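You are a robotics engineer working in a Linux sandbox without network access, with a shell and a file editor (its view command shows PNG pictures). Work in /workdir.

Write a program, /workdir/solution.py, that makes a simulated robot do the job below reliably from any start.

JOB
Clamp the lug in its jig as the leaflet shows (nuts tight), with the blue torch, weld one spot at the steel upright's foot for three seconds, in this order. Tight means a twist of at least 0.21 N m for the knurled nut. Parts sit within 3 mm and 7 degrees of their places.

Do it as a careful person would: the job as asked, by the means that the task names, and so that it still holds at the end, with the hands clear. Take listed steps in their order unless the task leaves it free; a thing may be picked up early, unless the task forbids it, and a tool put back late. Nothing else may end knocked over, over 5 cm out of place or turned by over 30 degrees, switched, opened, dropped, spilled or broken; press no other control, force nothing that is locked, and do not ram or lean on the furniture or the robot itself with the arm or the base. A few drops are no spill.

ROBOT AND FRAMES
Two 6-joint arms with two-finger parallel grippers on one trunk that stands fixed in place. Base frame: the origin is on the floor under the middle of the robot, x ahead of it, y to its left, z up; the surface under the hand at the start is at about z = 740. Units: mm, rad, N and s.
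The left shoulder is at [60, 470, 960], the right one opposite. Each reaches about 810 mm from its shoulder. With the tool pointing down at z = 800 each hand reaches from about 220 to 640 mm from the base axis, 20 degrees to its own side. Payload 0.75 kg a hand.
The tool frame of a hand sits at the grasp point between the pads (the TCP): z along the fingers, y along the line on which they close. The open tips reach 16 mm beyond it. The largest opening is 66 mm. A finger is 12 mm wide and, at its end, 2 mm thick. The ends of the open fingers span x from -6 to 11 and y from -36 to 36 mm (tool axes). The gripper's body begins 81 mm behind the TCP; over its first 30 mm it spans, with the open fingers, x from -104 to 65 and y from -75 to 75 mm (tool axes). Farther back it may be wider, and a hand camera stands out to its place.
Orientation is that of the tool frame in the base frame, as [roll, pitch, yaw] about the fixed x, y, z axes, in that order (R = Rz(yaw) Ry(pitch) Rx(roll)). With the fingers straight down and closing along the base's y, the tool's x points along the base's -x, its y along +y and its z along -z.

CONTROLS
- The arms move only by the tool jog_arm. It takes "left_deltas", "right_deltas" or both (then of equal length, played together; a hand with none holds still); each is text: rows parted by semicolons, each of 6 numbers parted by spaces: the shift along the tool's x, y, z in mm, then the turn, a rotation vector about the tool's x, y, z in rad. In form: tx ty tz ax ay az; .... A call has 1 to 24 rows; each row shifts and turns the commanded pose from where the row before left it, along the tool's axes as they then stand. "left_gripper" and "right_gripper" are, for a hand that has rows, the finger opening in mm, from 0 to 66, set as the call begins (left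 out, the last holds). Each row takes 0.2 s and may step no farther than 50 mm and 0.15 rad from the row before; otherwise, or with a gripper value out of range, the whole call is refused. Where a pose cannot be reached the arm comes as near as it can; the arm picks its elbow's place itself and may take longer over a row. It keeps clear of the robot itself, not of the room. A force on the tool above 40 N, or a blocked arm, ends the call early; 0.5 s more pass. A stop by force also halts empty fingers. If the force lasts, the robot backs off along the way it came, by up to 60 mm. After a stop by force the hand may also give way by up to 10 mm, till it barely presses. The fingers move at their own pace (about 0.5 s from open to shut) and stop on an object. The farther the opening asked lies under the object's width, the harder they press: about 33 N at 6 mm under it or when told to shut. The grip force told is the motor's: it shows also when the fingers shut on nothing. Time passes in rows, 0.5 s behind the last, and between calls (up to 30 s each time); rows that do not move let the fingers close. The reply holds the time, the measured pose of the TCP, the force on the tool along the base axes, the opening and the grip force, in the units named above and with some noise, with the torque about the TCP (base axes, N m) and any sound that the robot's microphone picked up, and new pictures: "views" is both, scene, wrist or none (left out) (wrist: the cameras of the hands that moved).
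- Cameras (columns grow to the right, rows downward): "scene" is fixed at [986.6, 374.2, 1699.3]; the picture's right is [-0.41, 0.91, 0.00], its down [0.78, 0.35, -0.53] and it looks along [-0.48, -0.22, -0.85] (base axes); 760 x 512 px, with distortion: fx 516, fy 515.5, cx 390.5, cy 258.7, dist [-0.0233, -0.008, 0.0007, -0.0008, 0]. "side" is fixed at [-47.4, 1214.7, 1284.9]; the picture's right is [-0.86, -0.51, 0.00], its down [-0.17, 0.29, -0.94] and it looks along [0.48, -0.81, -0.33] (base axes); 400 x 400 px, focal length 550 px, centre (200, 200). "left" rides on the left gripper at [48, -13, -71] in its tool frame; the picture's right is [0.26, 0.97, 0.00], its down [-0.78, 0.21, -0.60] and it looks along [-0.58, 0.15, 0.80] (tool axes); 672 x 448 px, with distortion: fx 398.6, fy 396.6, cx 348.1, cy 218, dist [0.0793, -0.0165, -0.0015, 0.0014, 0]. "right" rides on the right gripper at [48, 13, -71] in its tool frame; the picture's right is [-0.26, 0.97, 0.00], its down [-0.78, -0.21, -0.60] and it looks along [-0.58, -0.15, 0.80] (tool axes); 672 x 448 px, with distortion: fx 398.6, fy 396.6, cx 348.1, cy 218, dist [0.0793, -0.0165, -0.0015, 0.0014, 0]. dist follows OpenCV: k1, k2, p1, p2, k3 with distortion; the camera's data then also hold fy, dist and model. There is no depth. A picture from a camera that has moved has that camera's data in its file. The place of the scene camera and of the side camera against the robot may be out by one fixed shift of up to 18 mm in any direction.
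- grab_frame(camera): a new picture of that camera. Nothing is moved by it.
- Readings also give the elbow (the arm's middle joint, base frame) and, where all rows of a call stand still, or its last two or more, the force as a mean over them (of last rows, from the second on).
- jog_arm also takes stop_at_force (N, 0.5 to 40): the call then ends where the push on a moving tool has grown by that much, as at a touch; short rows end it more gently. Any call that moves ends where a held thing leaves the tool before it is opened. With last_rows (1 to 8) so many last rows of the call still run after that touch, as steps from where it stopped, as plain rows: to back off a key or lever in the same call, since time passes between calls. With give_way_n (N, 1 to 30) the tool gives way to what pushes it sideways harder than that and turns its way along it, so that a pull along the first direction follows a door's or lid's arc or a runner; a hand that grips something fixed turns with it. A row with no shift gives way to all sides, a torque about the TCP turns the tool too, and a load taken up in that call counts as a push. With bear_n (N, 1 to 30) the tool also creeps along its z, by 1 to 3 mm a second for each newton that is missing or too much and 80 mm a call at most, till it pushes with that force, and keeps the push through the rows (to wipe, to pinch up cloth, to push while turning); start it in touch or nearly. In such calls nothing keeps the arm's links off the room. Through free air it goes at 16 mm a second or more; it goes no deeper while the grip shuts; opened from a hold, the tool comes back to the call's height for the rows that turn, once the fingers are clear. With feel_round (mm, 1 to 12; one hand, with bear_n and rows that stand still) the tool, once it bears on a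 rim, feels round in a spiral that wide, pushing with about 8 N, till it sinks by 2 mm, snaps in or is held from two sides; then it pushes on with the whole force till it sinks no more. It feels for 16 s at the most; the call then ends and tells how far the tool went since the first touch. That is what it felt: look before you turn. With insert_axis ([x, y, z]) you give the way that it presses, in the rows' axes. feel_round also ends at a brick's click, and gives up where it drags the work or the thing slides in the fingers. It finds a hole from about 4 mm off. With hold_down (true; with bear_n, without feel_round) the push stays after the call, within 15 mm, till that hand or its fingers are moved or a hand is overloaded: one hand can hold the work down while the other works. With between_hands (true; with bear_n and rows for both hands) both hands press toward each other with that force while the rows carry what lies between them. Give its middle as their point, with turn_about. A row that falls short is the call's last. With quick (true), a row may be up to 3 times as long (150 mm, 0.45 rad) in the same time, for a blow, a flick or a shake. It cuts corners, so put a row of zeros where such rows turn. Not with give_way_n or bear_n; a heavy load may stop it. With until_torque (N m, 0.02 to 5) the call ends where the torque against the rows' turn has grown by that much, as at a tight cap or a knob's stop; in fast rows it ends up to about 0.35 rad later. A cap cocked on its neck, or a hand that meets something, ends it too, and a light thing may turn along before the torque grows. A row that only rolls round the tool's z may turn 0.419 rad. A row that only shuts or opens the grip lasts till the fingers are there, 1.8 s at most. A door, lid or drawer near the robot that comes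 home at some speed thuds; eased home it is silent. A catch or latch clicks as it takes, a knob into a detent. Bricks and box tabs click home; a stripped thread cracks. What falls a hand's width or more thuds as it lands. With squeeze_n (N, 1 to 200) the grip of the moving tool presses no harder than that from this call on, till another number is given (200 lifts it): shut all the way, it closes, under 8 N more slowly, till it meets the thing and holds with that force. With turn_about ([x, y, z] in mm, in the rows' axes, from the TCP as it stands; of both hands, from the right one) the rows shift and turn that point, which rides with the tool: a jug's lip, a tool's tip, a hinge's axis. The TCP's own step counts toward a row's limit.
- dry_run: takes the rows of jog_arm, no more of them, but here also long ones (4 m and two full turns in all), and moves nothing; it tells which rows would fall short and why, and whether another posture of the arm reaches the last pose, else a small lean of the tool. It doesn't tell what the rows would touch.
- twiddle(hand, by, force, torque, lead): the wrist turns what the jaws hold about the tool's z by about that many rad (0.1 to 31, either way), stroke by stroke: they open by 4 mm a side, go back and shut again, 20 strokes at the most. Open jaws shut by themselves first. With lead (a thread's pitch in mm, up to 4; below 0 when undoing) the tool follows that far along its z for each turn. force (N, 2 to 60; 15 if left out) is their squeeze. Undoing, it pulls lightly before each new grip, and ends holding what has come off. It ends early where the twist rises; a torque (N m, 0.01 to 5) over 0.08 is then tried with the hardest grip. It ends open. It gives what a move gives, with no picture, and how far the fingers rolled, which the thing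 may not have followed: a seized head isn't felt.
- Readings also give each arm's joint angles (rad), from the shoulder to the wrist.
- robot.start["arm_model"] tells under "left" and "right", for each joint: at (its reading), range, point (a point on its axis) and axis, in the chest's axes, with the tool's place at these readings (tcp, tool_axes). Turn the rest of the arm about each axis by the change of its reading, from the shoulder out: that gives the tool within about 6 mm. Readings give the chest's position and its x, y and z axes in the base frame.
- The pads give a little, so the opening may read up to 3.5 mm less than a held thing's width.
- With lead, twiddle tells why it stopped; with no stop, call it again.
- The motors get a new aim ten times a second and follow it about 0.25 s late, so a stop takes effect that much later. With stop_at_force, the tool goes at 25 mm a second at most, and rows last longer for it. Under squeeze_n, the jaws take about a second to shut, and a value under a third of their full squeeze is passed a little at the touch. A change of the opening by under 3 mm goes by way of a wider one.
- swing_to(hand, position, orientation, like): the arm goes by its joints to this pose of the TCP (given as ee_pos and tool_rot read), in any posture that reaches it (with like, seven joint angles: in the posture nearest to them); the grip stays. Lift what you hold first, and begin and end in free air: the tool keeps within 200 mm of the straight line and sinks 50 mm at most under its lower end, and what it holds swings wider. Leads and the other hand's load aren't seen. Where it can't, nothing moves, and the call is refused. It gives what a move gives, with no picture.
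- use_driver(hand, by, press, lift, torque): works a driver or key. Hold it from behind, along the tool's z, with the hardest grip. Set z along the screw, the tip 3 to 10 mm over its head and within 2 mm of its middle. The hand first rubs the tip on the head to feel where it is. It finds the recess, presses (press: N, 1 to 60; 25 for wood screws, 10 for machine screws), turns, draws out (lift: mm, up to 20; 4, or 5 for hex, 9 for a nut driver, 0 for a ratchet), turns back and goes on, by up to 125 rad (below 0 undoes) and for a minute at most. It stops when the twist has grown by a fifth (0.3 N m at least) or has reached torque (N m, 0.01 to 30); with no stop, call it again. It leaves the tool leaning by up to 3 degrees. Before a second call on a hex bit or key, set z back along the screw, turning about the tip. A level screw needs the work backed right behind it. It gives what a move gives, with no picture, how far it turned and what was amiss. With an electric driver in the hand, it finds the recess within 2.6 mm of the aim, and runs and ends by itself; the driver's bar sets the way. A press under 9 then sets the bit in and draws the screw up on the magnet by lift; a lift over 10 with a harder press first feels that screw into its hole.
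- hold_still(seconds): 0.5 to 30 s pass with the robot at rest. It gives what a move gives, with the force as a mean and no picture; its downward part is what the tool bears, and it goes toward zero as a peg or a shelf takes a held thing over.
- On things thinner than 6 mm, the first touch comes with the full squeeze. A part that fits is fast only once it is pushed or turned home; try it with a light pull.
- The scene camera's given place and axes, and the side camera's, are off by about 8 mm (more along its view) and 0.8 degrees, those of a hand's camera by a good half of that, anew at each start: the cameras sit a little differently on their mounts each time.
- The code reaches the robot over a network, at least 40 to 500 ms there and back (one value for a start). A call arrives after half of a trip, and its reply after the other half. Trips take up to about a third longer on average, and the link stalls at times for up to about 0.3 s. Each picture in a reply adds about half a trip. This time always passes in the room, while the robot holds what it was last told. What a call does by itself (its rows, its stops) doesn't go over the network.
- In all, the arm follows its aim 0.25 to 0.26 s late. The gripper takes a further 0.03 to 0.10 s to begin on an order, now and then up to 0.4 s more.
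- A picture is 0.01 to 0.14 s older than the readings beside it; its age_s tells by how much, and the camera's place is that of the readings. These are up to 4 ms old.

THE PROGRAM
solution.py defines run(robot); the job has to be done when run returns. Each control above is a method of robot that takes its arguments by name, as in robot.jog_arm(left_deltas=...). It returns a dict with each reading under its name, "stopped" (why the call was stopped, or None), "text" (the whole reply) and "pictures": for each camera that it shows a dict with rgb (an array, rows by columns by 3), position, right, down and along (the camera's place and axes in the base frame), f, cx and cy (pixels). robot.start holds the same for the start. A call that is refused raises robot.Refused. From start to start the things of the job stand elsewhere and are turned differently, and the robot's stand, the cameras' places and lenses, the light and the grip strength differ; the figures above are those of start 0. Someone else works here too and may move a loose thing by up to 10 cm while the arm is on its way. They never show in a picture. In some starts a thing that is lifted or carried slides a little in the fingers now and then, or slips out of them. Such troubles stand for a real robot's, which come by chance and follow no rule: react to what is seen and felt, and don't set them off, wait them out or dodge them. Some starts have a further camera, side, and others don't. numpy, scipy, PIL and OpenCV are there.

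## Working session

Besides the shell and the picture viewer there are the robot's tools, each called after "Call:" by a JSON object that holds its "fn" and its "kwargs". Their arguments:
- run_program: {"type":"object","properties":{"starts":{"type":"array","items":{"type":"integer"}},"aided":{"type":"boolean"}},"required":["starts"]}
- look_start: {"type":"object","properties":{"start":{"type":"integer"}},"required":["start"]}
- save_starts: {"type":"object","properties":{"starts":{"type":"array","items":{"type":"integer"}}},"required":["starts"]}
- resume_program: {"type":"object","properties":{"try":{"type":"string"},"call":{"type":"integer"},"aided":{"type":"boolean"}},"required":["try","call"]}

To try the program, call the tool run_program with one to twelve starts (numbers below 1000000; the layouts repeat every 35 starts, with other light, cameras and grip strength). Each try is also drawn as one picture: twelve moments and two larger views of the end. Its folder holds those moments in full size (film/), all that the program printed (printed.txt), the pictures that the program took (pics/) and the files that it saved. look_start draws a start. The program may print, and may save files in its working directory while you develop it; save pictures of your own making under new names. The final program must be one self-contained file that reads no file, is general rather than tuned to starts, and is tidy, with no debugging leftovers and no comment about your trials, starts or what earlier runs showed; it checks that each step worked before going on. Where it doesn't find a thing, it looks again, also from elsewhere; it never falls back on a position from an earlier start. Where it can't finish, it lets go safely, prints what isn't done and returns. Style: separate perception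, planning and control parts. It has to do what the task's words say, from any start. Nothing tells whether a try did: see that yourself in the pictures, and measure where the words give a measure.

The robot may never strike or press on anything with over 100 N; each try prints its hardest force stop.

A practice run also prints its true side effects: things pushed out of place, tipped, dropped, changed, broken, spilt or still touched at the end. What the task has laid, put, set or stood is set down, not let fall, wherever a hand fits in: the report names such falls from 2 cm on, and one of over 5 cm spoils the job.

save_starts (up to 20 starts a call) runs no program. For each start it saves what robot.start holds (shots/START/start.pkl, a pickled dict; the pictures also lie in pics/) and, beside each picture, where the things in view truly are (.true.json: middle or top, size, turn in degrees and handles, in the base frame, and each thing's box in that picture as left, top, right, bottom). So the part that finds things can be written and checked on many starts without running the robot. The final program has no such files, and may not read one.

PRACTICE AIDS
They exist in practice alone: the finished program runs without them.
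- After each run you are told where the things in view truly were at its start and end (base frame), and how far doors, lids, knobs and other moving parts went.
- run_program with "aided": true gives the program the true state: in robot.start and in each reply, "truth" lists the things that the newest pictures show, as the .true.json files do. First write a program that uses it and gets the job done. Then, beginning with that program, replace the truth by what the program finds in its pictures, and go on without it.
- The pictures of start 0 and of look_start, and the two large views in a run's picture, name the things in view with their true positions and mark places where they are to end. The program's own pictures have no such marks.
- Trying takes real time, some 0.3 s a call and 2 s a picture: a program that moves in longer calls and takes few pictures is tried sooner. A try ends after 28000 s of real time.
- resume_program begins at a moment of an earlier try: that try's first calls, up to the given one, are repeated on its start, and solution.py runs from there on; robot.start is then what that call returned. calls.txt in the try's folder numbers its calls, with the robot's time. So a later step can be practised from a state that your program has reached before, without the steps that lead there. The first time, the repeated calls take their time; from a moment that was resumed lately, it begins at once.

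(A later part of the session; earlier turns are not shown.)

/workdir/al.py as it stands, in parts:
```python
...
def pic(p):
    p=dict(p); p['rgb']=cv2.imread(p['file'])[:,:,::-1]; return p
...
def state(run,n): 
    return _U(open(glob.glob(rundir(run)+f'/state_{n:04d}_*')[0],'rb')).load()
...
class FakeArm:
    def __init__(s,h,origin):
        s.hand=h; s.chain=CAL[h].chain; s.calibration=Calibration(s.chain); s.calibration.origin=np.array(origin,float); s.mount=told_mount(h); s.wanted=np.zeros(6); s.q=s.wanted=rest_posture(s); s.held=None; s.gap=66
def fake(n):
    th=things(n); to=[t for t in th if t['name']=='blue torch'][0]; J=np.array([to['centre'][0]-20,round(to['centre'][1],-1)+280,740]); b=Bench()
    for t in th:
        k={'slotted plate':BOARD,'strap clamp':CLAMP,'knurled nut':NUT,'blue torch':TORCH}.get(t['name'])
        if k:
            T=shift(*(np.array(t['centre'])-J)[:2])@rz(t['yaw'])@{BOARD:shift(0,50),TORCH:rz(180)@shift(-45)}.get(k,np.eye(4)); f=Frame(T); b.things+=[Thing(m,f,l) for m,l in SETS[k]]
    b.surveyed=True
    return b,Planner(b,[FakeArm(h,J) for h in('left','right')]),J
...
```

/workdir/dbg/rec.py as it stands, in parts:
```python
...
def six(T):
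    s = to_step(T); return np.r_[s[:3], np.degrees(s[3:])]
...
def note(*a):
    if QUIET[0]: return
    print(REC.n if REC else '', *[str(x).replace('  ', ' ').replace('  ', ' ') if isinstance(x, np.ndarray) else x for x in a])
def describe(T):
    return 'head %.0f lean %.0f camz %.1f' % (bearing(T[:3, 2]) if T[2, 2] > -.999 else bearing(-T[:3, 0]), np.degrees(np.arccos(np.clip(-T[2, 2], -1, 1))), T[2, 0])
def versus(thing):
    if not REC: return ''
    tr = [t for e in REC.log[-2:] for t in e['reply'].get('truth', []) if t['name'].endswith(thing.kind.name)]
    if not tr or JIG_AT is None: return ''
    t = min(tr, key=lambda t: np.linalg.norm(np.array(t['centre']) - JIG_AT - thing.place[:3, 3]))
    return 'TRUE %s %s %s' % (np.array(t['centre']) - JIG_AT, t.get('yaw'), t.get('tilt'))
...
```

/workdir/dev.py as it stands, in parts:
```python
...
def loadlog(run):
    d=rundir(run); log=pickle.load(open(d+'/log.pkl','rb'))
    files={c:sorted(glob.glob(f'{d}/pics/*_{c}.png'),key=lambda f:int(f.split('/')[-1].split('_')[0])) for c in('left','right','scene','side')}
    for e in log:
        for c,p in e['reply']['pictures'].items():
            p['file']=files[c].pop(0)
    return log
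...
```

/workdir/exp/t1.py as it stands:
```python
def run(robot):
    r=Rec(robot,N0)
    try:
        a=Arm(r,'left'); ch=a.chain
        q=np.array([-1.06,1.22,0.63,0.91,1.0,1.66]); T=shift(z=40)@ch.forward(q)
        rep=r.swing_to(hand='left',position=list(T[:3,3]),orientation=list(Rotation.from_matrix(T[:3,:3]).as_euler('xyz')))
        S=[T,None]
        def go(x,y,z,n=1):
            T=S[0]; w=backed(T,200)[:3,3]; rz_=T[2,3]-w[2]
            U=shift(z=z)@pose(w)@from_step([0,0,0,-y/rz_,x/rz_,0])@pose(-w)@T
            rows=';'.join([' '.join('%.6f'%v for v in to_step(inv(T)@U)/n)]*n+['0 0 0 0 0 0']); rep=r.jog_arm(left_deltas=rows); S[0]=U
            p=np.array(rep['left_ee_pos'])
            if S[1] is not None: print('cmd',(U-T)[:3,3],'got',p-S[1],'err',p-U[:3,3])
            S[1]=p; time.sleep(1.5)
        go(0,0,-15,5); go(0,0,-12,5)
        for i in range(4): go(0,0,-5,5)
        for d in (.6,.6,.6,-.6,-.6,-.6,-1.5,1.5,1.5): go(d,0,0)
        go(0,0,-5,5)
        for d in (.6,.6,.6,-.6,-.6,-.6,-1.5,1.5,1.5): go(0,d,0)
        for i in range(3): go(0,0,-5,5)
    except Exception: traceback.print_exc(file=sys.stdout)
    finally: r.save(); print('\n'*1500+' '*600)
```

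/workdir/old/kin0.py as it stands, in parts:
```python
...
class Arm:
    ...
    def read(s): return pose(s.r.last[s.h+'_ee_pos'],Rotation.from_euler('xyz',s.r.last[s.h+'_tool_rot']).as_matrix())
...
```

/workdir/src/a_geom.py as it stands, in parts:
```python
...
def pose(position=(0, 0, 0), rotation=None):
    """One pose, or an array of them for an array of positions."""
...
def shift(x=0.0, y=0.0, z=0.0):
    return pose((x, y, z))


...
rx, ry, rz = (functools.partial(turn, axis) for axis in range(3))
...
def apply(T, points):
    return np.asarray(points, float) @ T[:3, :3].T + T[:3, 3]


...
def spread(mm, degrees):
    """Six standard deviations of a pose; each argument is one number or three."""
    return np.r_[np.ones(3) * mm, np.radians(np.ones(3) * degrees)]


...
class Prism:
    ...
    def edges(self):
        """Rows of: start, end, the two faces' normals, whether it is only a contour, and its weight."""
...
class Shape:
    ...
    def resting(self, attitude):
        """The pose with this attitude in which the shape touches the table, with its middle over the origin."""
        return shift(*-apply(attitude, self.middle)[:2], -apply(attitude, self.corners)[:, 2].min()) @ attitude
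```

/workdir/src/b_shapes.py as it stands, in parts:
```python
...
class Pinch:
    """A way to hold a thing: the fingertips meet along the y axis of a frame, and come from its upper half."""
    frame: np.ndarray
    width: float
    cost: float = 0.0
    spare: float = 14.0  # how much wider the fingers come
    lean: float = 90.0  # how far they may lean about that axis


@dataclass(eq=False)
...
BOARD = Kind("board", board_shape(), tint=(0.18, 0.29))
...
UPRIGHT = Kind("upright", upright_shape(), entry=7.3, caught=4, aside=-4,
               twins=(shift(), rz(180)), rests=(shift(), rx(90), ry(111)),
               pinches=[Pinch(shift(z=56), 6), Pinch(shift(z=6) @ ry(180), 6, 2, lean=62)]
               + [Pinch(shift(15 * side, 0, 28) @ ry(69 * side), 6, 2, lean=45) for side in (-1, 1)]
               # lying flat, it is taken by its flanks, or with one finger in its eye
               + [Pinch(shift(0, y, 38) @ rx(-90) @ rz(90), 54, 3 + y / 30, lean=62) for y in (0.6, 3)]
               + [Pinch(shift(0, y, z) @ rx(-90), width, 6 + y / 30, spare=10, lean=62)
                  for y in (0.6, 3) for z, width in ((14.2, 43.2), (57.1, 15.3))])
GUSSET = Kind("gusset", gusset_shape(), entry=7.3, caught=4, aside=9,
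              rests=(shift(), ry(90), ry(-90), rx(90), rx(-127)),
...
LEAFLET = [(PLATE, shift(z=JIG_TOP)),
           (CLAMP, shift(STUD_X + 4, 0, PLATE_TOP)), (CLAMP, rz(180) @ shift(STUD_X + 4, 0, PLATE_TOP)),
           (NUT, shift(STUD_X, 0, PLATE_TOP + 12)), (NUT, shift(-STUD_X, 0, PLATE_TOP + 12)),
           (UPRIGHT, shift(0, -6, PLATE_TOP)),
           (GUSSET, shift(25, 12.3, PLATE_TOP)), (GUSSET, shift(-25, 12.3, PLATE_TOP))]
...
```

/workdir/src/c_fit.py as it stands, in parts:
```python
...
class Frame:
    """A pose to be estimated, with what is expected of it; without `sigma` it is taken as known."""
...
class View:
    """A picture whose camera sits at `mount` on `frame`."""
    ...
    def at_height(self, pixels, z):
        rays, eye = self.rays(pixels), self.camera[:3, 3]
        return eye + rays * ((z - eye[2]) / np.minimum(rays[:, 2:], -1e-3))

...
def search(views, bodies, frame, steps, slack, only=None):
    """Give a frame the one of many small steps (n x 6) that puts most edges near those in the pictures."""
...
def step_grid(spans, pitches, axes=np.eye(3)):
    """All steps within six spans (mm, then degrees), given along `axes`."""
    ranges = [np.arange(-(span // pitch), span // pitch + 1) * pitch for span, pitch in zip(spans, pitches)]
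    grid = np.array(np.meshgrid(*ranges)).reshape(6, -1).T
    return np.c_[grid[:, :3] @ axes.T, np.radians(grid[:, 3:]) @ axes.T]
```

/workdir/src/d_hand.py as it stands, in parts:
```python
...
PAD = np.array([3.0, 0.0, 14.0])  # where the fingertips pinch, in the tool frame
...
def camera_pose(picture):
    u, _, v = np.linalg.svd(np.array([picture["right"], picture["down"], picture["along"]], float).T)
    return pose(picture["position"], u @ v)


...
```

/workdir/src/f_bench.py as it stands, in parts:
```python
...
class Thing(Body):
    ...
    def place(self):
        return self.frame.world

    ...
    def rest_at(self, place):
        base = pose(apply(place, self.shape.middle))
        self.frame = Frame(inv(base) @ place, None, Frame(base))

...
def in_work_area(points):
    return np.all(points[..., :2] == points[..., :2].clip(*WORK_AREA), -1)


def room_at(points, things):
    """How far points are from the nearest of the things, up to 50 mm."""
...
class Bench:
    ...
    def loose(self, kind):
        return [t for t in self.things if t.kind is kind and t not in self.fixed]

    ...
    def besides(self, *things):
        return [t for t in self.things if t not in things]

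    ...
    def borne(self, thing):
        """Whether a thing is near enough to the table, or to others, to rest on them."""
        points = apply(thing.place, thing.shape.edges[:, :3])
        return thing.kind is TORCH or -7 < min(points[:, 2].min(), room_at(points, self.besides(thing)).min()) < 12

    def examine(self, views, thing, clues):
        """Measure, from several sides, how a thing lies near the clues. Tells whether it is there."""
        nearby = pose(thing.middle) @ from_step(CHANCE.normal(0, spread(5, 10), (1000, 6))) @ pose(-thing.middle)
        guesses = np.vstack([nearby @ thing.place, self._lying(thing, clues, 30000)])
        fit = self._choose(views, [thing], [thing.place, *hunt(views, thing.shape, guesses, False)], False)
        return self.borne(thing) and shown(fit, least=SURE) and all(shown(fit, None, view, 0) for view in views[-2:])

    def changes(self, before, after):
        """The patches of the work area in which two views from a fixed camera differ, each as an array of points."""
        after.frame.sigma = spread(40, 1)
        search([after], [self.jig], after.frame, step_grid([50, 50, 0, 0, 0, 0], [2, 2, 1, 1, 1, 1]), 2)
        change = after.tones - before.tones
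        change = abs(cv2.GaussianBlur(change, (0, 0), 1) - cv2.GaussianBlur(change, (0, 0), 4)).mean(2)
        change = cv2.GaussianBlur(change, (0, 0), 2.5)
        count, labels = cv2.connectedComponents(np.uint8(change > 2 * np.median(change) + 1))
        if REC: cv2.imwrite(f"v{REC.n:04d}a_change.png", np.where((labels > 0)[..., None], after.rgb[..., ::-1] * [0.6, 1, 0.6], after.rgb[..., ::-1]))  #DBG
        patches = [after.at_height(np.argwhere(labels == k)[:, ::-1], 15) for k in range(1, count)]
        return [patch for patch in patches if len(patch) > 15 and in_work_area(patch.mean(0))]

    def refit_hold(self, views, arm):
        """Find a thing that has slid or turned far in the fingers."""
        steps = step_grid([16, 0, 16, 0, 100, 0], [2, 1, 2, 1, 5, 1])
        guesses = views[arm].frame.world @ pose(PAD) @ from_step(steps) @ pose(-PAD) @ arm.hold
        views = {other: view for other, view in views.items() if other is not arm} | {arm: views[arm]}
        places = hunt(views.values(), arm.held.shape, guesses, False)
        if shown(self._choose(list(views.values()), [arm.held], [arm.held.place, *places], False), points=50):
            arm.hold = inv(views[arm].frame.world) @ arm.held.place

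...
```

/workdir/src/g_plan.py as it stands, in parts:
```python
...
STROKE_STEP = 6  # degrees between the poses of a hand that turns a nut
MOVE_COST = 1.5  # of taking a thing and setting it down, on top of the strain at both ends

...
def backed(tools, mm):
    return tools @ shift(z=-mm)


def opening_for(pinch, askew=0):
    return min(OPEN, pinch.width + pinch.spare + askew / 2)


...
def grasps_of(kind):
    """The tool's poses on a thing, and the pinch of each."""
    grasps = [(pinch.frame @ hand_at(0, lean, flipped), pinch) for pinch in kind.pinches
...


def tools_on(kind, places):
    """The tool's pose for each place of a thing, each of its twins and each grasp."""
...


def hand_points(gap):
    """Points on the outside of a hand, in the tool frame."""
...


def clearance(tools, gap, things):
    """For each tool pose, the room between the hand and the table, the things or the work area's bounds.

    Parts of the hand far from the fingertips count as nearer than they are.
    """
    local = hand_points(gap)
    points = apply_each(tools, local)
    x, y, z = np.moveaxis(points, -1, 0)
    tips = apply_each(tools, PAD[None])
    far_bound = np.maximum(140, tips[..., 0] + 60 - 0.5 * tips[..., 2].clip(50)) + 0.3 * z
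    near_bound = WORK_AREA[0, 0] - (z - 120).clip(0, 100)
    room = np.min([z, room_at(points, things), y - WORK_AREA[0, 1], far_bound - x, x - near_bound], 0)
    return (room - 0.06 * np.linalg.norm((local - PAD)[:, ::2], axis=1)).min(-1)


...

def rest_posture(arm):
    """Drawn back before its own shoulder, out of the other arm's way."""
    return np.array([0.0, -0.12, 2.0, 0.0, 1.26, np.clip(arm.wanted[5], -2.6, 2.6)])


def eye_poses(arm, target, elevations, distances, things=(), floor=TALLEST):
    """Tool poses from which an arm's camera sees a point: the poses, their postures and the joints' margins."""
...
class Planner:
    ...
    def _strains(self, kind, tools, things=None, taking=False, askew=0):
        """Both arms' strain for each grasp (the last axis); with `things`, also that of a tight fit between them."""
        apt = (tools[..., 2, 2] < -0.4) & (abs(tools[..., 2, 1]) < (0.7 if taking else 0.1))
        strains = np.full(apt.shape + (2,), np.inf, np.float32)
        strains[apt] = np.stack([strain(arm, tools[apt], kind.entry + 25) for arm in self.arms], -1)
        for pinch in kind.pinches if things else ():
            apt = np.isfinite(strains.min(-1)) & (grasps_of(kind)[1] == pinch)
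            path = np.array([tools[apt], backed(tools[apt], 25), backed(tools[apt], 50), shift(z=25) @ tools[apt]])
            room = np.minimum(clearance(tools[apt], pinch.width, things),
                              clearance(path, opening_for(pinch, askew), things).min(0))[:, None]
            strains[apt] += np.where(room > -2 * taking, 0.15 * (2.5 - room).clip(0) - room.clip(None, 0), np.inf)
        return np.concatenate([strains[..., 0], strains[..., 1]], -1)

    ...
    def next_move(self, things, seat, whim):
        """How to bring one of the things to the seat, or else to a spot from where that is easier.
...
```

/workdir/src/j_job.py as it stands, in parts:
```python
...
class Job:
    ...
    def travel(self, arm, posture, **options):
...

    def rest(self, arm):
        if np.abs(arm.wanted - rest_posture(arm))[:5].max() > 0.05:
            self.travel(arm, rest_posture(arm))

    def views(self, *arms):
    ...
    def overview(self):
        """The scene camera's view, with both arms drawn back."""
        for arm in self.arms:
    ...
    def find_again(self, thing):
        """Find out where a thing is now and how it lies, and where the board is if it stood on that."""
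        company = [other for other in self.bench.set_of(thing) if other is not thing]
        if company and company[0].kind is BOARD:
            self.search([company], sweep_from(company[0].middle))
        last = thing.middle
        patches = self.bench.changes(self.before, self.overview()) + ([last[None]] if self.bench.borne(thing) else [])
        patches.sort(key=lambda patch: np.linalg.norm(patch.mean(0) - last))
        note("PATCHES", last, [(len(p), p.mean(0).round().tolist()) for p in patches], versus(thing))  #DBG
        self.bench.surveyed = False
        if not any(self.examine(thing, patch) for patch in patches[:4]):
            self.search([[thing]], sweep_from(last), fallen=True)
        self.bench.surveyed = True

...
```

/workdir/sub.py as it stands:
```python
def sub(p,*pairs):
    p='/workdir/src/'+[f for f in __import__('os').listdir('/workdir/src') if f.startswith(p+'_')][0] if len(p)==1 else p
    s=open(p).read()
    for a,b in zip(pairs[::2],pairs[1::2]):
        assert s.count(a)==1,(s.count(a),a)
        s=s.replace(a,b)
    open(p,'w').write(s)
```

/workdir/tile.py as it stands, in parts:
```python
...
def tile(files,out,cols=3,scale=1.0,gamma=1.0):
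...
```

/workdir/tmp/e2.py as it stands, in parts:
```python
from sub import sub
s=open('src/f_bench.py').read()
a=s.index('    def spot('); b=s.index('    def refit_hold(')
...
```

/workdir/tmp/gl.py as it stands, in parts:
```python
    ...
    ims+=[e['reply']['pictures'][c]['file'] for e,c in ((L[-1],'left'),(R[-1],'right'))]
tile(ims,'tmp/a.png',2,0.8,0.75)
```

```bash
cd /workdir; cat > tmp/e.py <<'EOF'
from sub import sub
sub('b','''    lean: float = 90.0  # how far they may lean about that axis
''','''    lean: float = 90.0  # how far they may lean about that axis
    level: bool = False  # whether the hand has to work level to set the thing upright
''','''               # lying flat, it is taken by its flanks, or with one finger in its eye
               + [Pinch(shift(0, y, 38) @ rx(-90) @ rz(90), 54, 3 + y / 30, lean=62) for y in (0.6, 3)]
               + [Pinch(shift(0, y, z) @ rx(-90), width, 6 + y / 30, spare=10, lean=62)
                  for y in (0.6, 3) for z, width in ((14.2, 43.2), (57.1, 15.3))])
''','''               # lying flat, it is taken by its tab, or with one finger in its eye
               + [Pinch(shift(0, y, -7) @ rx(-90) @ rz(90), 40, 4 + y / 30, lean=62) for y in (0.6, 3)]
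               + [Pinch(shift(0, y, 14.2) @ rx(-90), 43.2, 4 + y / 30, spare=10, lean=41) for y in (0.6, 3)]
               + [Pinch(shift(z=43.2) @ ry(angle) @ shift(0, 0.4, 13.9) @ rx(-90), 15.3, 4, spare=10, lean=10, level=True)
                  for angle in (0, -35, 35, -69, 69)])
''')
sub('g','''        strains = np.full(apt.shape + (2,), np.inf, np.float32)
''','''        apt |= (tools[..., 2, 2] < 0.05) & [pinch.level for pinch in grasps_of(kind)[1]]
        strains = np.full(apt.shape + (2,), np.inf, np.float32)
''','''def rest_posture(arm):
    """Drawn back before its own shoulder, out of the other arm's way."""
    return np.array([0.0, -0.12, 2.0, 0.0, 1.26, np.clip(arm.wanted[5], -2.6, 2.6)])


''','','''MOVE_COST = 1.5 ''','''REST = np.array([0.0, -0.12, 2.0, 0.0, 1.26, 0.0])  # an arm drawn back before its own shoulder
MOVE_COST = 1.5 ''')
sub('j','''        if np.abs(arm.wanted - rest_posture(arm))[:5].max() > 0.05:
            self.travel(arm, rest_posture(arm))
''','''        if np.abs(arm.wanted - REST).max() > 0.02:
            self.travel(arm, REST)
''')
sub('/workdir/al.py','rest_posture(s)','REST.copy()')
EOF
python3 - < tmp/e.py; grep -n "rest_posture\|self.rest(" src/*.py; cat tmp/t1.py; cat tmp/plan.py
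```

```text
src/j_job.py:40:        self.rest(self.other(arm))
src/j_job.py:69:            self.rest(arm)
src/j_job.py:236:            self.rest(self.other(arm))
src/j_job.py:243:        self.rest(self.other(arm))
src/j_job.py:336:        self.rest(self.other(arm))
src/j_job.py:407:            self.rest(other)
src/j_job.py:466:            self.rest(arm)
from al import *
job=state('036:1138',716); th=job.at_work
for t in job.bench.things: t.kind=globals()[t.kind.name.upper()]
th=job.bench.loose(UPRIGHT)[0]; print(six(th.place))
log=loadlog('036:1138')
vs=[view_at('036:1138',e['n'],job,log) for e in log if 709<=e['n']<=716 and e['reply']['pictures']]
print(len(vs)); keep=th.place
for k in range(2):
    th.rest_at(shift(z=50)@keep); t=time.time(); print(job.bench.examine(vs,th,apply(keep,th.shape.middle)+np.random.normal(0,20,(50,3))),time.time()-t)
th.rest_at(keep)
for k in range(3):
    t=time.time(); m=job.planner.next_move([th],LEAFLET[5][1],0); print(m.cost,m.arm.hand,UPRIGHT.pinches.index(m.pinch),m.askew,describe(th.place@m.grasp@skew(m.askew,m.toward)),describe(m.goal@m.grasp),m.final,time.time()-t)
    if m.final: break
    th.rest_at(m.goal)
from al import *
import os
for n in eval(os.environ.get('N','range(35)')):
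    b,P,J=fake(n); t0=time.time(); out=[]
    for kind,seat in LEAFLET:
        try:
            for att in range(4):
                m=P.next_move(b.loose(kind),seat,0); T=m.goal@m.grasp; h=''
                if m.final:
                    m.arm.held=m.thing; h='' if P.viewpoint(P.arms[m.arm is P.arms[0]],m.arm,[T,shift(z=kind.entry+25)@T,backed(T,35)],Thing(kind,Frame(shift(z=kind.entry)@m.goal))) is not None else '?'; m.arm.held=None
                out.append('%s%s%s%.0f%s:%.2f%s%s'%(kind.name[0],str(kind.pinches.index(m.pinch) or '')+('~%d'%m.askew if m.askew else ''),m.arm.hand[0].upper(),np.degrees(np.arccos(np.clip(-T[2,2],-1,1))),'f' if T[2,0]>0.01 else '',min(.99,m.arm.calibration.margin(T,m.thing.place@m.grasp)),h,' ' if m.final else ">")); m.thing.rest_at(m.goal)
                if m.final: b.fixed.append(m.thing); break
            if kind is NUT: a,g=P.strokes(m.thing,0); out.append('(%s%.0f/%d) '%(a.hand[0].upper(),np.degrees(np.arccos(np.clip(-g[0][2,2],-1,1))),6*len(g)-6))
        except Trouble as e: out.append('FAIL-'+kind.name+' ')
    try: m,s=P.weld(b.loose(TORCH)[0]); out.append('w%.2f'%m.cost)
    except Trouble: out.append('FAIL-weld')
    print(n,J[:2],''.join(out).replace(':0.',':'),'%.0fs'%(time.time()-t0),flush=True)
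```

```bash
cd /workdir; cat > tmp/e.py <<'EOF'
from sub import sub
s=open('src/f_bench.py').read()
a=s.index('    def changes(self'); b=s.index('    def refit_hold')
s=s[:a]+'''    def changes(self, before, after, radius):
        """Patches of the work area in which a fixed camera sees something new, each as its strength and its points."""
        after.frame.sigma = spread(40, 1)
        search([after], [self.jig], after.frame, step_grid([50, 50, 0, 0, 0, 0], [2, 2, 1, 1, 1, 1]), 2)
        news = after.news(before)
        points, patches = after.at_height(np.argwhere(news > 0.2)[:, ::-1], 15), []
        strengths = news[news > 0.2] * in_work_area(points)
        while strengths.max(initial=0) > 0.4 and len(patches) < 8:
            near = np.linalg.norm(points - points[strengths.argmax()], axis=1) < radius + 15
            patches.append((strengths.max(), points[near & (strengths > 0.5 * strengths.max())]))
            strengths[near] = 0
        if REC: cv2.imwrite(f"v{REC.n:04d}a_change.png", np.hstack([after.rgb[..., ::-1], cv2.applyColorMap(np.uint8((news * 128).clip(0, 255)), cv2.COLORMAP_JET)]))  #DBG
        return patches

'''+s[b:]
open('src/f_bench.py','w').write(s)
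sub('j','''        patches = self.bench.changes(self.before, self.overview()) + ([last[None]] if self.bench.borne(thing) else [])
        patches.sort(key=lambda patch: np.linalg.norm(patch.mean(0) - last))
        note("PATCHES", last, [(len(p), p.mean(0).round().tolist()) for p in patches], versus(thing))  #DBG
        self.bench.surveyed = False
        if not any(self.examine(thing, patch) for patch in patches[:4]):
''','''        patches = self.bench.changes(self.before, self.overview(), thing.shape.radius)
        patches += [(1, last[None])] if self.bench.borne(thing) else []
        patches.sort(key=lambda patch: (np.linalg.norm(patch[1].mean(0) - last) + 100) / patch[0])
        note("PATCHES", last, [(round(float(s), 1), *p.mean(0)[:2].round().tolist()) for s, p in patches], versus(thing))  #DBG
        self.bench.surveyed = False
        if not any(self.examine(thing, points) for _, points in patches[:5]):
''')
EOF
python3 - < tmp/e.py; sed -n 75,150p src/c_fit.py
```

```text
    def depths(self, points):
        return (points - self.camera[:3, 3]) @ self.camera[:3, 2]

    def shows(self, pixels, depths=FAR - 1):
        """Whether the sight through these pixels is free as far as these depths."""
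        rows, columns = self.sight.shape
        cells = np.round(pixels).clip(0, [columns - 1, rows - 1]).astype(int)
        return (self.sight[cells[..., 1], cells[..., 0]] > depths) & (depths > 10)

    def flow(self, points, frame):
        """How the pixels of world points move with each of a frame's six steps: n x 2 x 6."""
        camera, world = self.camera, frame.world
        local = apply(inv(camera), points)
        lens = np.zeros((len(points), 2, 3))
        lens[:, 0, 0] = lens[:, 1, 1] = 1
        lens[:, :, 2] = -local[:, :2] / local[:, 2:]
        lens *= self.focal[:, None] / local[:, 2, None, None]
        axes = world[:3, :3].T
        motion = np.concatenate([np.broadcast_to(axes, (len(points), 3, 3)),
                                 np.cross(axes, (points - world[:3, 3])[:, None])], 1)
        return lens @ (motion @ camera[:3, :3]).transpose(0, 2, 1)

    def discount(self, bodies, longest):
        """Keep the edges of known bodies, and straight ones of over `longest` pixels, out of the hunts in this view."""
        known = np.zeros(self.sight.shape, np.uint8)
        for pixel in np.vstack([Trace(self, body, bodies).pixels for body in bodies]):
            cv2.circle(known, np.round(pixel).astype(int), 6, 1, -1)
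        lines = cv2.HoughLinesP(np.uint8(self.edge_maps(2).max(0) > 0.5), 1, 0.01, 50, None, longest, 1)
        for line in () if lines is None else lines.reshape(-1, 2, 2):
            cv2.line(known, *line, 1, 7)
        self.fresh, self._edge_maps = 1 - known, {}
        self.sight = np.minimum(self.sight, self.FAR - np.float32(0.5) * known)

    def tinted(self, tint):
        """Which pixels have a tint, with the picture's commonest one taken as grey."""
        logs = np.log(cv2.GaussianBlur(self.rgb.astype(np.float32), (0, 0), 1.2) + 8)
        tints = logs[..., :2] - logs[..., 1:]
        plain = np.abs(tints - 0.05).max(-1) < 0.15
        tints -= np.median(tints[plain], 0) if plain.any() else 0
        along, across = tints @ unit(tint), tints @ unit([-tint[1], tint[0]])
        return (along > 0.55 * np.linalg.norm(tint)) & (np.abs(across) < 0.03 + 0.17 * along)

    def edge_maps(self, slack):
        """For each direction, how clear an edge lies within about `slack` pixels: from 0 to 1."""
        if slack not in self._edge_maps:
            smooth = cv2.GaussianBlur(self.tones, (0, 0), 0.9)
            gx, gy = (cv2.Sobel(smooth, cv2.CV_32F, k, 1 - k, scale=0.125) for k in (1, 0))
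            xx, xy, yy = (gx * gx).mean(2), (gx * gy).mean(2), (gy * gy).mean(2)
            strength = self.fresh * (xx + yy) / (xx + yy + 9.0)
            direction = 0.5 * np.arctan2(2 * xy, xx - yy)
            disc = cv2.getStructuringElement(cv2.MORPH_ELLIPSE, (slack // 2 * 2 + 1,) * 2)
            maps = np.array([cv2.GaussianBlur(cv2.dilate(strength * np.cos(direction - np.float32(a)) ** 12, disc),
                                              (0, 0), 0.5 * slack)
                             for a in np.arange(self.ANGLES) * np.pi / self.ANGLES])
            self._edge_maps[slack] = maps - 0.5 * maps.mean(0)
        return self._edge_maps[slack]


class Trace:
    """Points along the edges of a body that a view should show."""

    def __init__(self, view, body, bodies, spacing=4.0):
        self.view, self.body = view, body
        world, edges = body.frame.world, body.shape.edges
        eye = apply(inv(world), view.camera[:3, 3])
        sight = unit(eye - 0.5 * (edges[:, 0:3] + edges[:, 3:6]))
        one, two = (sight * edges[:, 6:9]).sum(1) > 0, (sight * edges[:, 9:12]).sum(1) > 0
        index = np.flatnonzero(np.where(edges[:, 12] > 0, one != two, one | two))
        start, way = edges[index, 0:3], edges[index, 3:6] - edges[index, 0:3]
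        distance = np.linalg.norm(start + 0.5 * way - eye, axis=1)
        counts = np.ceil(np.linalg.norm(way, axis=1) * view.focal[0] / distance / spacing).clip(1, 200).astype(int)
        which = np.repeat(np.arange(len(index)), counts)
        share = (np.arange(len(which)) - (np.cumsum(counts) - counts)[which] + 0.5) / counts[which]
        local = start[which] + way[which] * share[:, None]
        points = apply(world, local)
```

```bash
cd /workdir; cat > tmp/e.py <<'EOF'
from sub import sub
sub('c','''    def edge_maps(self, slack):
''','''    def news(self, before):
        """Around each pixel, how far the tones and edges go beyond those of an earlier view from the same place."""
        old, new = (np.sqrt(sum(cv2.Sobel(view.tones, cv2.CV_32F, k, 1 - k, scale=0.125) ** 2 for k in (0, 1)).mean(2))
                    for view in (before, self))
        tones = np.maximum(self.tones - cv2.dilate(before.tones, None), cv2.erode(before.tones, None) - self.tones)
        news = cv2.GaussianBlur((new - cv2.dilate(old, None)).clip(0, 3) + tones.clip(0, 8).mean(2) / 8, (0, 0), 4)
        return news - np.median(news)

    def edge_maps(self, slack):
''')
EOF
python3 - < tmp/e.py
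cat > tmp/ch.py <<'EOF'
from al import *
job=state('037:1085',125); log=loadlog('038:1085')
vs=[]
for e in loadlog('037:1085')+log:
    if 'scene' in e['reply']['pictures'] and e['name']!='start':
        p=pic(e['reply']['pictures']['scene']); vs.append(View(p,Frame(np.eye(4)),pose(-job.arms[0].calibration.origin)@camera_pose(p))); print(len(vs)-1,e['n'],p['file'])
out=[]
for i,j in ((1,2),(2,3),(2,5),(8,9)):
    print([(round(float(s),1),len(p),*p.mean(0)[:2].round().tolist()) for s,p in job.bench.changes(vs[i],vs[j],UPRIGHT.shape.radius)])
    out+=[vs[j].rgb[170:500,220:600,::-1],cv2.applyColorMap(np.uint8((vs[j].news(vs[i])*128).clip(0,255)),cv2.COLORMAP_JET)[170:500,220:600]]
tile(out,'tmp/a.png',4,1)
EOF
python3 - < tmp/ch.py
cat > tmp/flat.py <<'EOF'
from al import *
import os
rng=np.random.default_rng(1)
for n in eval(os.environ.get('N','[0,1,9,17,2]')):
  for trial in range(4):
    b,P,J=fake(n)
    for kind,seat in LEAFLET[:5]:
        t=b.loose(kind)[0]; t.rest_at(seat); b.fixed.append(t)
    th=b.loose(UPRIGHT)[0]; home=th.place[:3,3]
    while True:
        f=rng.uniform(0,0.9); xy=home[:2]*(1-f)+rng.normal(0,40,2); T=shift(*xy)@rz(rng.uniform(0,360))@UPRIGHT.shape.resting(rx(90))
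        if room_at(apply(T,th.shape.edges[:,:3]),b.besides(th)).min()>1: break
    th.rest_at(T); out=[]; t0=time.time()
    try:
        for att in range(5):
            m=P.next_move([th],LEAFLET[5][1],0); G=m.goal@m.grasp; S=th.place@m.grasp
            out.append('p%d%s%s %.0f>%.0f (%.0f)'%(UPRIGHT.pinches.index(m.pinch),'~%d'%m.askew if m.askew else '',m.arm.hand[0].upper(),np.degrees(np.arccos(np.clip(-S[2,2],-1,1))),np.degrees(np.arccos(np.clip(-G[2,2],-1,1))),m.cost)); th.rest_at(m.goal)
            if m.final: break
    except Trouble: out.append('FAIL')
    print(n,J[:2],xy.round(),' | '.join(out),'%.0fs'%(time.time()-t0),flush=True)
EOF
python3 - < tmp/flat.py
```

```text
0 48 /workdir/runs/037_start1085/pics/062_scene.png
1 111 /workdir/runs/037_start1085/pics/135_scene.png
2 129 /workdir/runs/038_start1085/pics/157_scene.png
3 415 /workdir/runs/038_start1085/pics/470_scene.png
4 434 /workdir/runs/038_start1085/pics/489_scene.png
5 458 /workdir/runs/038_start1085/pics/513_scene.png
6 485 /workdir/runs/038_start1085/pics/540_scene.png
7 516 /workdir/runs/038_start1085/pics/571_scene.png
8 548 /workdir/runs/038_start1085/pics/603_scene.png
[(3.1, 784, 148.0, 370.0), (2.7, 1039, -76.0, 357.0), (2.5, 591, -198.0, 202.0), (2.4, 355, 69.0, 418.0), (2.4, 847, -188.0, 443.0), (2.4, 593, -25.0, 393.0), (2.3, 910, -194.0, 389.0), (2.2, 296, -269.0, 365.0)]
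[(3.0, 908, -143.0, 405.0), (2.8, 436, -204.0, 438.0), (2.7, 741, -38.0, 367.0), (2.5, 1035, -235.0, 390.0), (2.0, 260, -106.0, 283.0), (1.8, 67, -199.0, 362.0), (1.3, 152, -105.0, 341.0), (1.3, 48, -241.0, 336.0)]
[(3.3, 933, -71.0, 291.0), (3.2, 247, 276.0, 406.0), (2.9, 899, -169.0, 440.0), (2.9, 451, 233.0, 232.0), (2.7, 976, -135.0, 407.0), (2.6, 798, -36.0, 363.0), (2.4, 196, -245.0, 358.0), (2.4, 760, 243.0, 148.0)]
0 [495.  20.] [ 75. 236.] p11L 10>81 (9) 2s
0 [495.  20.] [ 51. 210.] p11L 10>81 (8) 2s
0 [495.  20.] [ 14. 186.] p11L 10>81 (8) 2s
0 [495.  20.] [105. 150.] FAIL 180s
1 [495. -30.] [-30. 102.] p11L 10>81 (9) 3s
1 [495. -30.] [ 33. 131.] FAIL 196s
1 [495. -30.] [-23. 161.] p11L 10>81 (9) 2s
1 [495. -30.] [  9. 109.] p11L 0>90 (10) 3s
9 [545.  20.] [ 26. 121.] p12L 10>81 (9) 35s
9 [545.  20.] [ 70. 249.] p12L 10>81 (9) 36s
Still running in the background as job /tmp/bash_jobs.1000/357e6fd1efe0 (pid 14074).Traceback (most recent call last):
  File "<stdin>", line 9, in <module>
IndexError: list index out of range
```

View /workdir/tmp/a.png

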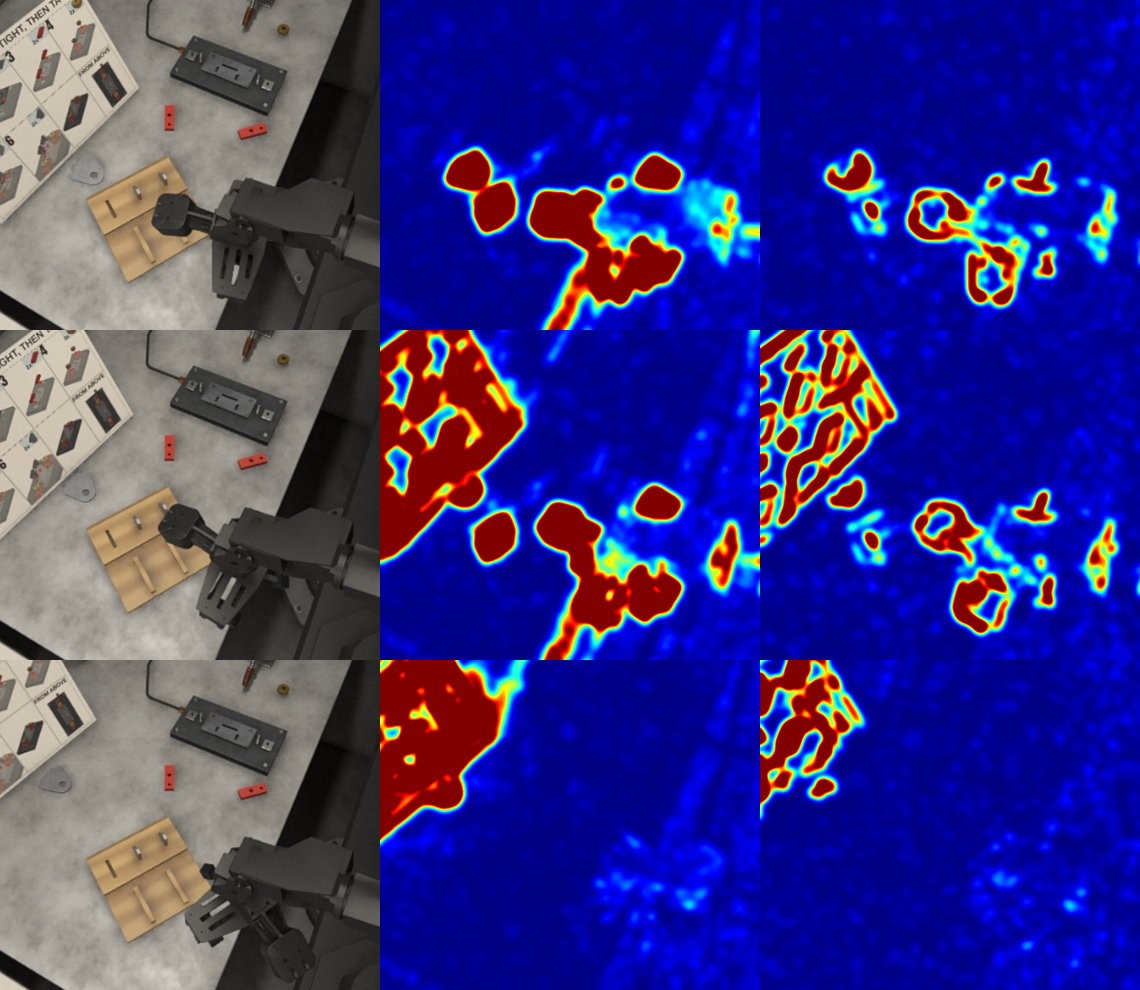

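```bash
cd /workdir; kill -- -$(cat /tmp/bash_jobs.1000/357e6fd1efe0/pid); cat > tmp/f2.py <<'EOF'
from al import *
rng=np.random.default_rng(1)
for n in [0,1]:
  for trial in range(4):
    b,P,J=fake(n)
    for kind,seat in LEAFLET[:5]:
        t=b.loose(kind)[0]; t.rest_at(seat); b.fixed.append(t)
    th=b.loose(UPRIGHT)[0]; home=th.place[:3,3]
    while True:
        f=rng.uniform(0,0.9); xy=home[:2]*(1-f)+rng.normal(0,40,2); T=shift(*xy)@rz(rng.uniform(0,360))@UPRIGHT.shape.resting(rx(90))
        if room_at(apply(T,th.shape.edges[:,:3]),b.besides(th)).min()>1: break
    th.rest_at(T)
    if (n,trial) in ((0,3),(1,1)):
        print(T.round(1), 'board',six(b.loose(BOARD)[0].place))
        G,pin=grasps_of(UPRIGHT); tools=tools_on(UPRIGHT,T[None])
        s0=P._strains(UPRIGHT,tools,None,True)[0][:,:len(G)]
        for tw,k in np.argwhere(np.isfinite(s0)):
            t=tools[0,tw,k]
            print(tw,UPRIGHT.pinches.index(pin[k]),describe(t),'%.1f'%s0[tw,k],clearance(np.array([t,backed(t,25)]),opening_for(pin[k]),b.besides(th)),clearance(t,pin[k].width,b.besides(th)).round(1))
EOF
python3 - < tmp/f2.py
```

```text
[[  1.   -0.    0.2  98. ]
 [  0.2   0.   -1.  177.9]
 [  0.    1.    0.    3. ]
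 [  0.    0.    0.    1. ]] board [   6.93  387.77    0.     -0.     -0.   -123.  ]
0 4 head -76 lean 62 camz 0.9 0.5 [-49.37 -37.63] -49.4
0 4 head -76 lean 62 camz -0.9 0.7 [-13.35  -9.31] -13.3
0 4 head -76 lean 55 camz 0.8 0.4 [-31.02 -16.68] -31.0
0 4 head -76 lean 55 camz -0.8 0.6 [-7.2  -3.25] -7.2
0 4 head -76 lean 49 camz 0.8 0.3 [-14.99 -12.21] -15.0
0 4 head -76 lean 49 camz -0.8 0.6 [-2.54  8.98] -2.5
0 4 head -76 lean 45 camz 0.7 0.3 [-13.9  -7.2] -13.9
0 4 head -76 lean 45 camz -0.7 0.5 [-2.26 10.11] -2.3
0 4 head -76 lean 41 camz 0.7 0.3 [-9.69 -6.22] -9.7
0 4 head -76 lean 41 camz -0.7 0.5 [-2.15 10.74] -2.2
0 4 head -76 lean 35 camz 0.6 0.3 [-1.29  3.44] -1.3
0 4 head -76 lean 35 camz -0.6 0.5 [-1.95 10.07] -2.0
0 4 head -76 lean 28 camz 0.5 0.3 [-0.95  8.84] -1.0
0 4 head -76 lean 28 camz -0.5 0.5 [-1.64  8.3 ] -1.6
0 4 head -76 lean 20 camz 0.3 0.3 [-2.79  6.36] -2.8
0 4 head -76 lean 20 camz -0.3 0.5 [-3.64  5.52] -3.6
0 4 head -76 lean 10 camz 0.2 0.5 [-6.26  2.19] -6.3
0 4 head -76 lean 10 camz -0.2 0.5 [-7.48  0.98] -7.5
0 4 head 104 lean 0 camz -0.0 1.1 [-10.55  -3.05] -10.6
0 4 head -76 lean 0 camz 0.0 1.6 [-12.11  -4.61] -12.1
0 5 head -76 lean 62 camz 0.9 0.5 [-46.97 -35.23] -47.0
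0 5 head -76 lean 62 camz -0.9 0.7 [-10.95  -6.91] -10.9
0 5 head -76 lean 55 camz 0.8 0.4 [-28.62 -14.28] -28.6
0 5 head -76 lean 55 camz -0.8 0.6 [-4.8  -0.85] -4.8
0 5 head -76 lean 49 camz 0.8 0.3 [-13.48 -12.39] -13.5
0 5 head -76 lean 49 camz -0.8 0.5 [-0.64  9.99] -0.6
0 5 head -76 lean 45 camz 0.7 0.3 [-11.5  -7.2] -11.5
0 5 head -76 lean 45 camz -0.7 0.5 [ 0.14 10.83] 0.1
0 5 head -76 lean 41 camz 0.7 0.3 [-9.64 -6.2 ] -9.6
0 5 head -76 lean 41 camz -0.7 0.5 [ 0.25 11.46] 0.2
0 5 head -76 lean 35 camz 0.6 0.3 [1.11 4.89] 1.1
0 5 head -76 lean 35 camz -0.6 0.5 [ 0.45 10.79] 0.4
0 5 head -76 lean 28 camz 0.5 0.3 [0.04 9.56] 0.0
0 5 head -76 lean 28 camz -0.5 0.5 [-0.49  9.02] -0.5
0 5 head -76 lean 20 camz 0.3 0.3 [-2.07  7.08] -2.1
0 5 head -76 lean 20 camz -0.3 0.5 [-2.92  6.24] -2.9
0 5 head -76 lean 10 camz 0.2 0.5 [-5.54  2.91] -5.5
0 5 head -76 lean 10 camz -0.2 0.5 [-6.76  1.7 ] -6.8
0 5 head 104 lean 0 camz -0.0 1.0 [-9.83 -2.33] -9.8
0 5 head -76 lean 0 camz 0.0 1.5 [-11.39  -3.89] -11.4
0 6 head 14 lean 10 camz -0.2 0.7 [-21.62 -10.03] -21.6
0 6 head 14 lean 10 camz 0.2 0.6 [ 0.2  24.83] 0.2
0 6 head 14 lean 20 camz -0.3 0.5 [-1.2  20.45] -1.2
0 6 head 14 lean 20 camz 0.3 0.4 [-0.48 23.01] -0.5
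0 6 head 14 lean 28 camz -0.5 0.5 [-1.64 20.43] -1.6
0 6 head 14 lean 28 camz 0.5 0.3 [-0.95 21.12] -1.0
0 6 head 14 lean 35 camz -0.6 0.5 [-1.95 18.53] -2.0
0 6 head 14 lean 35 camz 0.6 0.3 [-1.29 19.18] -1.3
0 6 head 14 lean 41 camz -0.7 0.5 [-2.15 16.71] -2.2
0 6 head 14 lean 41 camz 0.7 0.3 [-1.53 17.33] -1.5
0 7 head 14 lean 10 camz -0.2 0.7 [-20.9   -9.31] -20.9
0 7 head 14 lean 10 camz 0.2 0.6 [ 2.6  27.23] 2.6
0 7 head 14 lean 20 camz -0.3 0.5 [ 1.2  21.17] 1.2
0 7 head 14 lean 20 camz 0.3 0.4 [ 1.92 25.41] 1.9
0 7 head 14 lean 28 camz -0.5 0.5 [ 0.76 22.83] 0.8
0 7 head 14 lean 28 camz 0.5 0.3 [ 1.45 23.52] 1.4
0 7 head 14 lean 35 camz -0.6 0.5 [ 0.45 20.93] 0.4
0 7 head 14 lean 35 camz 0.6 0.3 [ 1.11 21.58] 1.1
0 7 head 14 lean 41 camz -0.7 0.5 [ 0.25 19.11] 0.2
0 7 head 14 lean 41 camz 0.7 0.3 [ 0.87 19.73] 0.9
0 9 head -21 lean 10 camz -0.2 1.9 [-23.21 -11.76] -23.2
0 9 head -21 lean 10 camz 0.2 1.2 [ 0.   23.78] 0.0
0 11 head -55 lean 10 camz -0.2 1.1 [-0.73 10.74] -0.7
0 11 head -55 lean 10 camz 0.2 0.8 [ 0.   13.91] 0.0
[[  0.4  -0.    0.9   6.6]
 [  0.9   0.   -0.4 141.4]
 [  0.    1.    0.    3. ]
 [  0.    0.    0.    1. ]] board [-35.18 380.62   0.     0.     0.   -73.  ]
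0 4 head -21 lean 49 camz 0.8 0.7 [-14.99   1.41] -15.0
0 4 head -21 lean 49 camz -0.8 0.8 [-2.35 14.05] -2.4
0 4 head -21 lean 45 camz 0.7 0.9 [-4.24 13.44] -4.2
0 4 head -21 lean 45 camz -0.7 1.2 [-2.26 15.42] -2.3
0 4 head -21 lean 41 camz 0.7 1.4 [-1.53 17.33] -1.5
0 4 head -21 lean 41 camz -0.7 1.6 [-2.15 16.71] -2.2
0 4 head -21 lean 35 camz 0.6 1.3 [-1.29 19.18] -1.3
0 4 head -21 lean 35 camz -0.6 1.4 [-1.95 18.53] -2.0
0 4 head -21 lean 28 camz 0.5 0.5 [-0.95 21.12] -1.0
0 4 head -21 lean 28 camz -0.5 0.6 [-1.64 20.43] -1.6
0 4 head -21 lean 20 camz 0.3 0.3 [-0.48 23.01] -0.5
0 4 head -21 lean 20 camz -0.3 0.4 [-1.2  22.29] -1.2
0 4 head -21 lean 10 camz 0.2 0.4 [ 0.2  24.83] 0.2
0 4 head -21 lean 10 camz -0.2 0.4 [-0.53 24.09] -0.5
0 4 head 159 lean 0 camz -0.0 0.6 [ 0.26 25.26] 0.3
0 4 head -21 lean 0 camz 0.0 0.4 [ 0.26 25.26] 0.3
0 5 head -21 lean 49 camz 0.8 0.7 [-12.59   3.81] -12.6
0 5 head -21 lean 49 camz -0.8 0.9 [ 0.05 16.45] 0.0
0 5 head -21 lean 45 camz 0.7 0.9 [-1.84 15.84] -1.8
0 5 head -21 lean 45 camz -0.7 1.2 [ 0.14 17.82] 0.1
0 5 head -21 lean 41 camz 0.7 1.4 [ 0.87 19.73] 0.9
0 5 head -21 lean 41 camz -0.7 1.6 [ 0.25 19.11] 0.2
0 5 head -21 lean 35 camz 0.6 1.3 [ 1.11 21.58] 1.1
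0 5 head -21 lean 35 camz -0.6 1.3 [ 0.45 20.93] 0.4
0 5 head -21 lean 28 camz 0.5 0.5 [ 1.45 23.52] 1.4
0 5 head -21 lean 28 camz -0.5 0.6 [ 0.76 22.83] 0.8
0 5 head -21 lean 20 camz 0.3 0.3 [ 1.92 25.41] 1.9
0 5 head -21 lean 20 camz -0.3 0.4 [ 1.2  24.69] 1.2
0 5 head -21 lean 10 camz 0.2 0.4 [ 2.6  27.23] 2.6
0 5 head -21 lean 10 camz -0.2 0.4 [ 1.87 26.49] 1.9
0 5 head 159 lean 0 camz -0.0 0.6 [ 2.66 27.66] 2.7
0 5 head -21 lean 0 camz 0.0 0.4 [ 2.66 27.66] 2.7
0 6 head -111 lean 41 camz 0.7 0.6 [-1.53 10.54] -1.5
0 6 head -111 lean 41 camz -0.7 0.7 [-2.15 16.71] -2.2
0 6 head -111 lean 35 camz 0.6 0.5 [-1.29 19.18] -1.3
0 6 head -111 lean 35 camz -0.6 0.6 [-1.95 18.53] -2.0
0 6 head -111 lean 28 camz 0.5 0.5 [-0.95 21.12] -1.0
0 6 head -111 lean 28 camz -0.5 0.6 [-1.64 20.43] -1.6
0 6 head -111 lean 20 camz 0.3 0.4 [-0.48 23.01] -0.5
0 6 head -111 lean 20 camz -0.3 0.5 [-1.2  22.29] -1.2
0 6 head -111 lean 10 camz 0.2 0.5 [ 0.2  24.83] 0.2
0 6 head -111 lean 10 camz -0.2 0.6 [-0.53 24.09] -0.5
0 6 head 69 lean 0 camz -0.0 0.6 [ 0.26 25.26] 0.3
0 6 head -111 lean 0 camz 0.0 0.7 [ 0.26 25.26] 0.3
0 6 head 69 lean 10 camz -0.2 1.4 [-0.53 24.09] -0.5
0 6 head 69 lean 10 camz 0.2 3.3 [ 0.2  24.83] 0.2
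0 7 head -111 lean 41 camz 0.7 0.5 [ 0.87 12.8 ] 0.9
0 7 head -111 lean 41 camz -0.7 0.7 [ 0.25 19.11] 0.2
0 7 head -111 lean 35 camz 0.6 0.5 [ 1.11 21.58] 1.1
0 7 head -111 lean 35 camz -0.6 0.6 [ 0.45 20.93] 0.4
0 7 head -111 lean 28 camz 0.5 0.4 [ 1.45 23.52] 1.4
0 7 head -111 lean 28 camz -0.5 0.6 [ 0.76 22.83] 0.8
0 7 head -111 lean 20 camz 0.3 0.4 [ 1.92 25.41] 1.9
0 7 head -111 lean 20 camz -0.3 0.5 [ 1.2  24.69] 1.2
0 7 head -111 lean 10 camz 0.2 0.5 [ 2.6  27.23] 2.6
0 7 head -111 lean 10 camz -0.2 0.5 [ 1.87 26.49] 1.9
0 7 head 69 lean 0 camz -0.0 0.6 [ 2.66 27.66] 2.7
0 7 head -111 lean 0 camz 0.0 0.7 [ 2.66 27.66] 2.7
0 7 head 69 lean 10 camz -0.2 1.5 [ 1.87 26.49] 1.9
0 7 head 69 lean 10 camz 0.2 3.6 [ 2.6  27.23] 2.6
0 10 head -76 lean 10 camz 0.2 0.9 [ 0.   24.63] 0.0
0 10 head -76 lean 10 camz -0.2 1.2 [-0.73 23.89] -0.7
0 11 head -0 lean 10 camz -0.2 1.2 [-0.73 23.89] -0.7
0 11 head -0 lean 10 camz 0.2 0.9 [ 0.   24.63] 0.0
0 12 head -42 lean 10 camz -0.2 0.6 [-0.73 23.89] -0.7
```

```bash
cd /workdir; cat > tmp/e.py <<'EOF'
from sub import sub
sub('g','''def clearance(tools, gap, things):
    """For each tool pose, the room between the hand and the table, the things or the work area's bounds.

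    Parts of the hand far from the fingertips count as nearer than they are.
    """
''','''def leeway(local):
    """How much nearer than they are points of the hand count: the more, the farther they are from the fingertips."""
    return 0.06 * np.linalg.norm((local - PAD)[:, ::2], axis=1)


def above_table(tools):
    local = hand_points(0)
    return (tools[..., 2, :3] @ local.T - leeway(local)).min(-1) + tools[..., 2, 3]


def clearance(tools, gap, things):
    """For each tool pose, the room between the hand and the table, the things or the work area's bounds."""
''','''    return (room - 0.06 * np.linalg.norm((local - PAD)[:, ::2], axis=1)).min(-1)
''','''    return (room - leeway(local)).min(-1)
''','''        strains = np.full(apt.shape + (2,), np.inf, np.float32)
''','''        apt[apt] = above_table(tools[apt]) > -2 * taking
        strains = np.full(apt.shape + (2,), np.inf, np.float32)
''')
EOF
python3 - < tmp/e.py; sed -i 's/(8,9))/(7,8))/' tmp/ch.py; (python3 - < tmp/ch.py | tail -1) & timeout 550 python3 - < tmp/flat.py
```

```text
0 [495.  20.] [ 75. 236.] p11L 10>81 (9) 2s
[(2.3, 371, 264.0, 309.0), (1.3, 196, 280.0, 127.0), (1.0, 286, 275.0, 214.0), (0.6, 33, 286.0, 371.0), (0.5, 104, 241.0, 161.0), (0.5, 193, 276.0, 29.0)]
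0 [495.  20.] [ 51. 210.] p11L 10>81 (8) 2s
0 [495.  20.] [ 14. 186.] p11L 10>81 (8) 2s
0 [495.  20.] [105. 150.] p8~15L 10>90 (14) 40s
1 [495. -30.] [-30. 102.] p11L 10>81 (9) 2s
1 [495. -30.] [ 33. 131.] p9~40L 10>84 (17) 116s
1 [495. -30.] [-23. 161.] p11L 10>81 (9) 2s
1 [495. -30.] [  9. 109.] p11L 0>90 (10) 2s
9 [545.  20.] [ 26. 121.] p12L 10>81 (9) 2s
9 [545.  20.] [ 70. 249.] p12L 10>81 (9) 2s
9 [545.  20.] [ 52. 131.] FAIL 157s
9 [545.  20.] [ 55. 216.] p12L 10>81 (9) 2s
17 [445.  20.] [ 34. 121.] p9L 10>84 (9) 2s
17 [445.  20.] [  5. 115.] p11L 10>81 (8) 2s
17 [445.  20.] [ 19. 134.] p11L 10>81 (8) 2s
17 [445.  20.] [ 38. 144.] p11L 10>81 (8) 2s
2 [445. -80.] [100. 189.] p11~15L 0>90 (12) 39s
2 [445. -80.] [ 12. 210.] p11L 10>81 (9) 2s
2 [445. -80.] [141. 172.] FAIL 74s
2 [445. -80.] [ 67. 188.] p11L 10>81 (9) 2s
```

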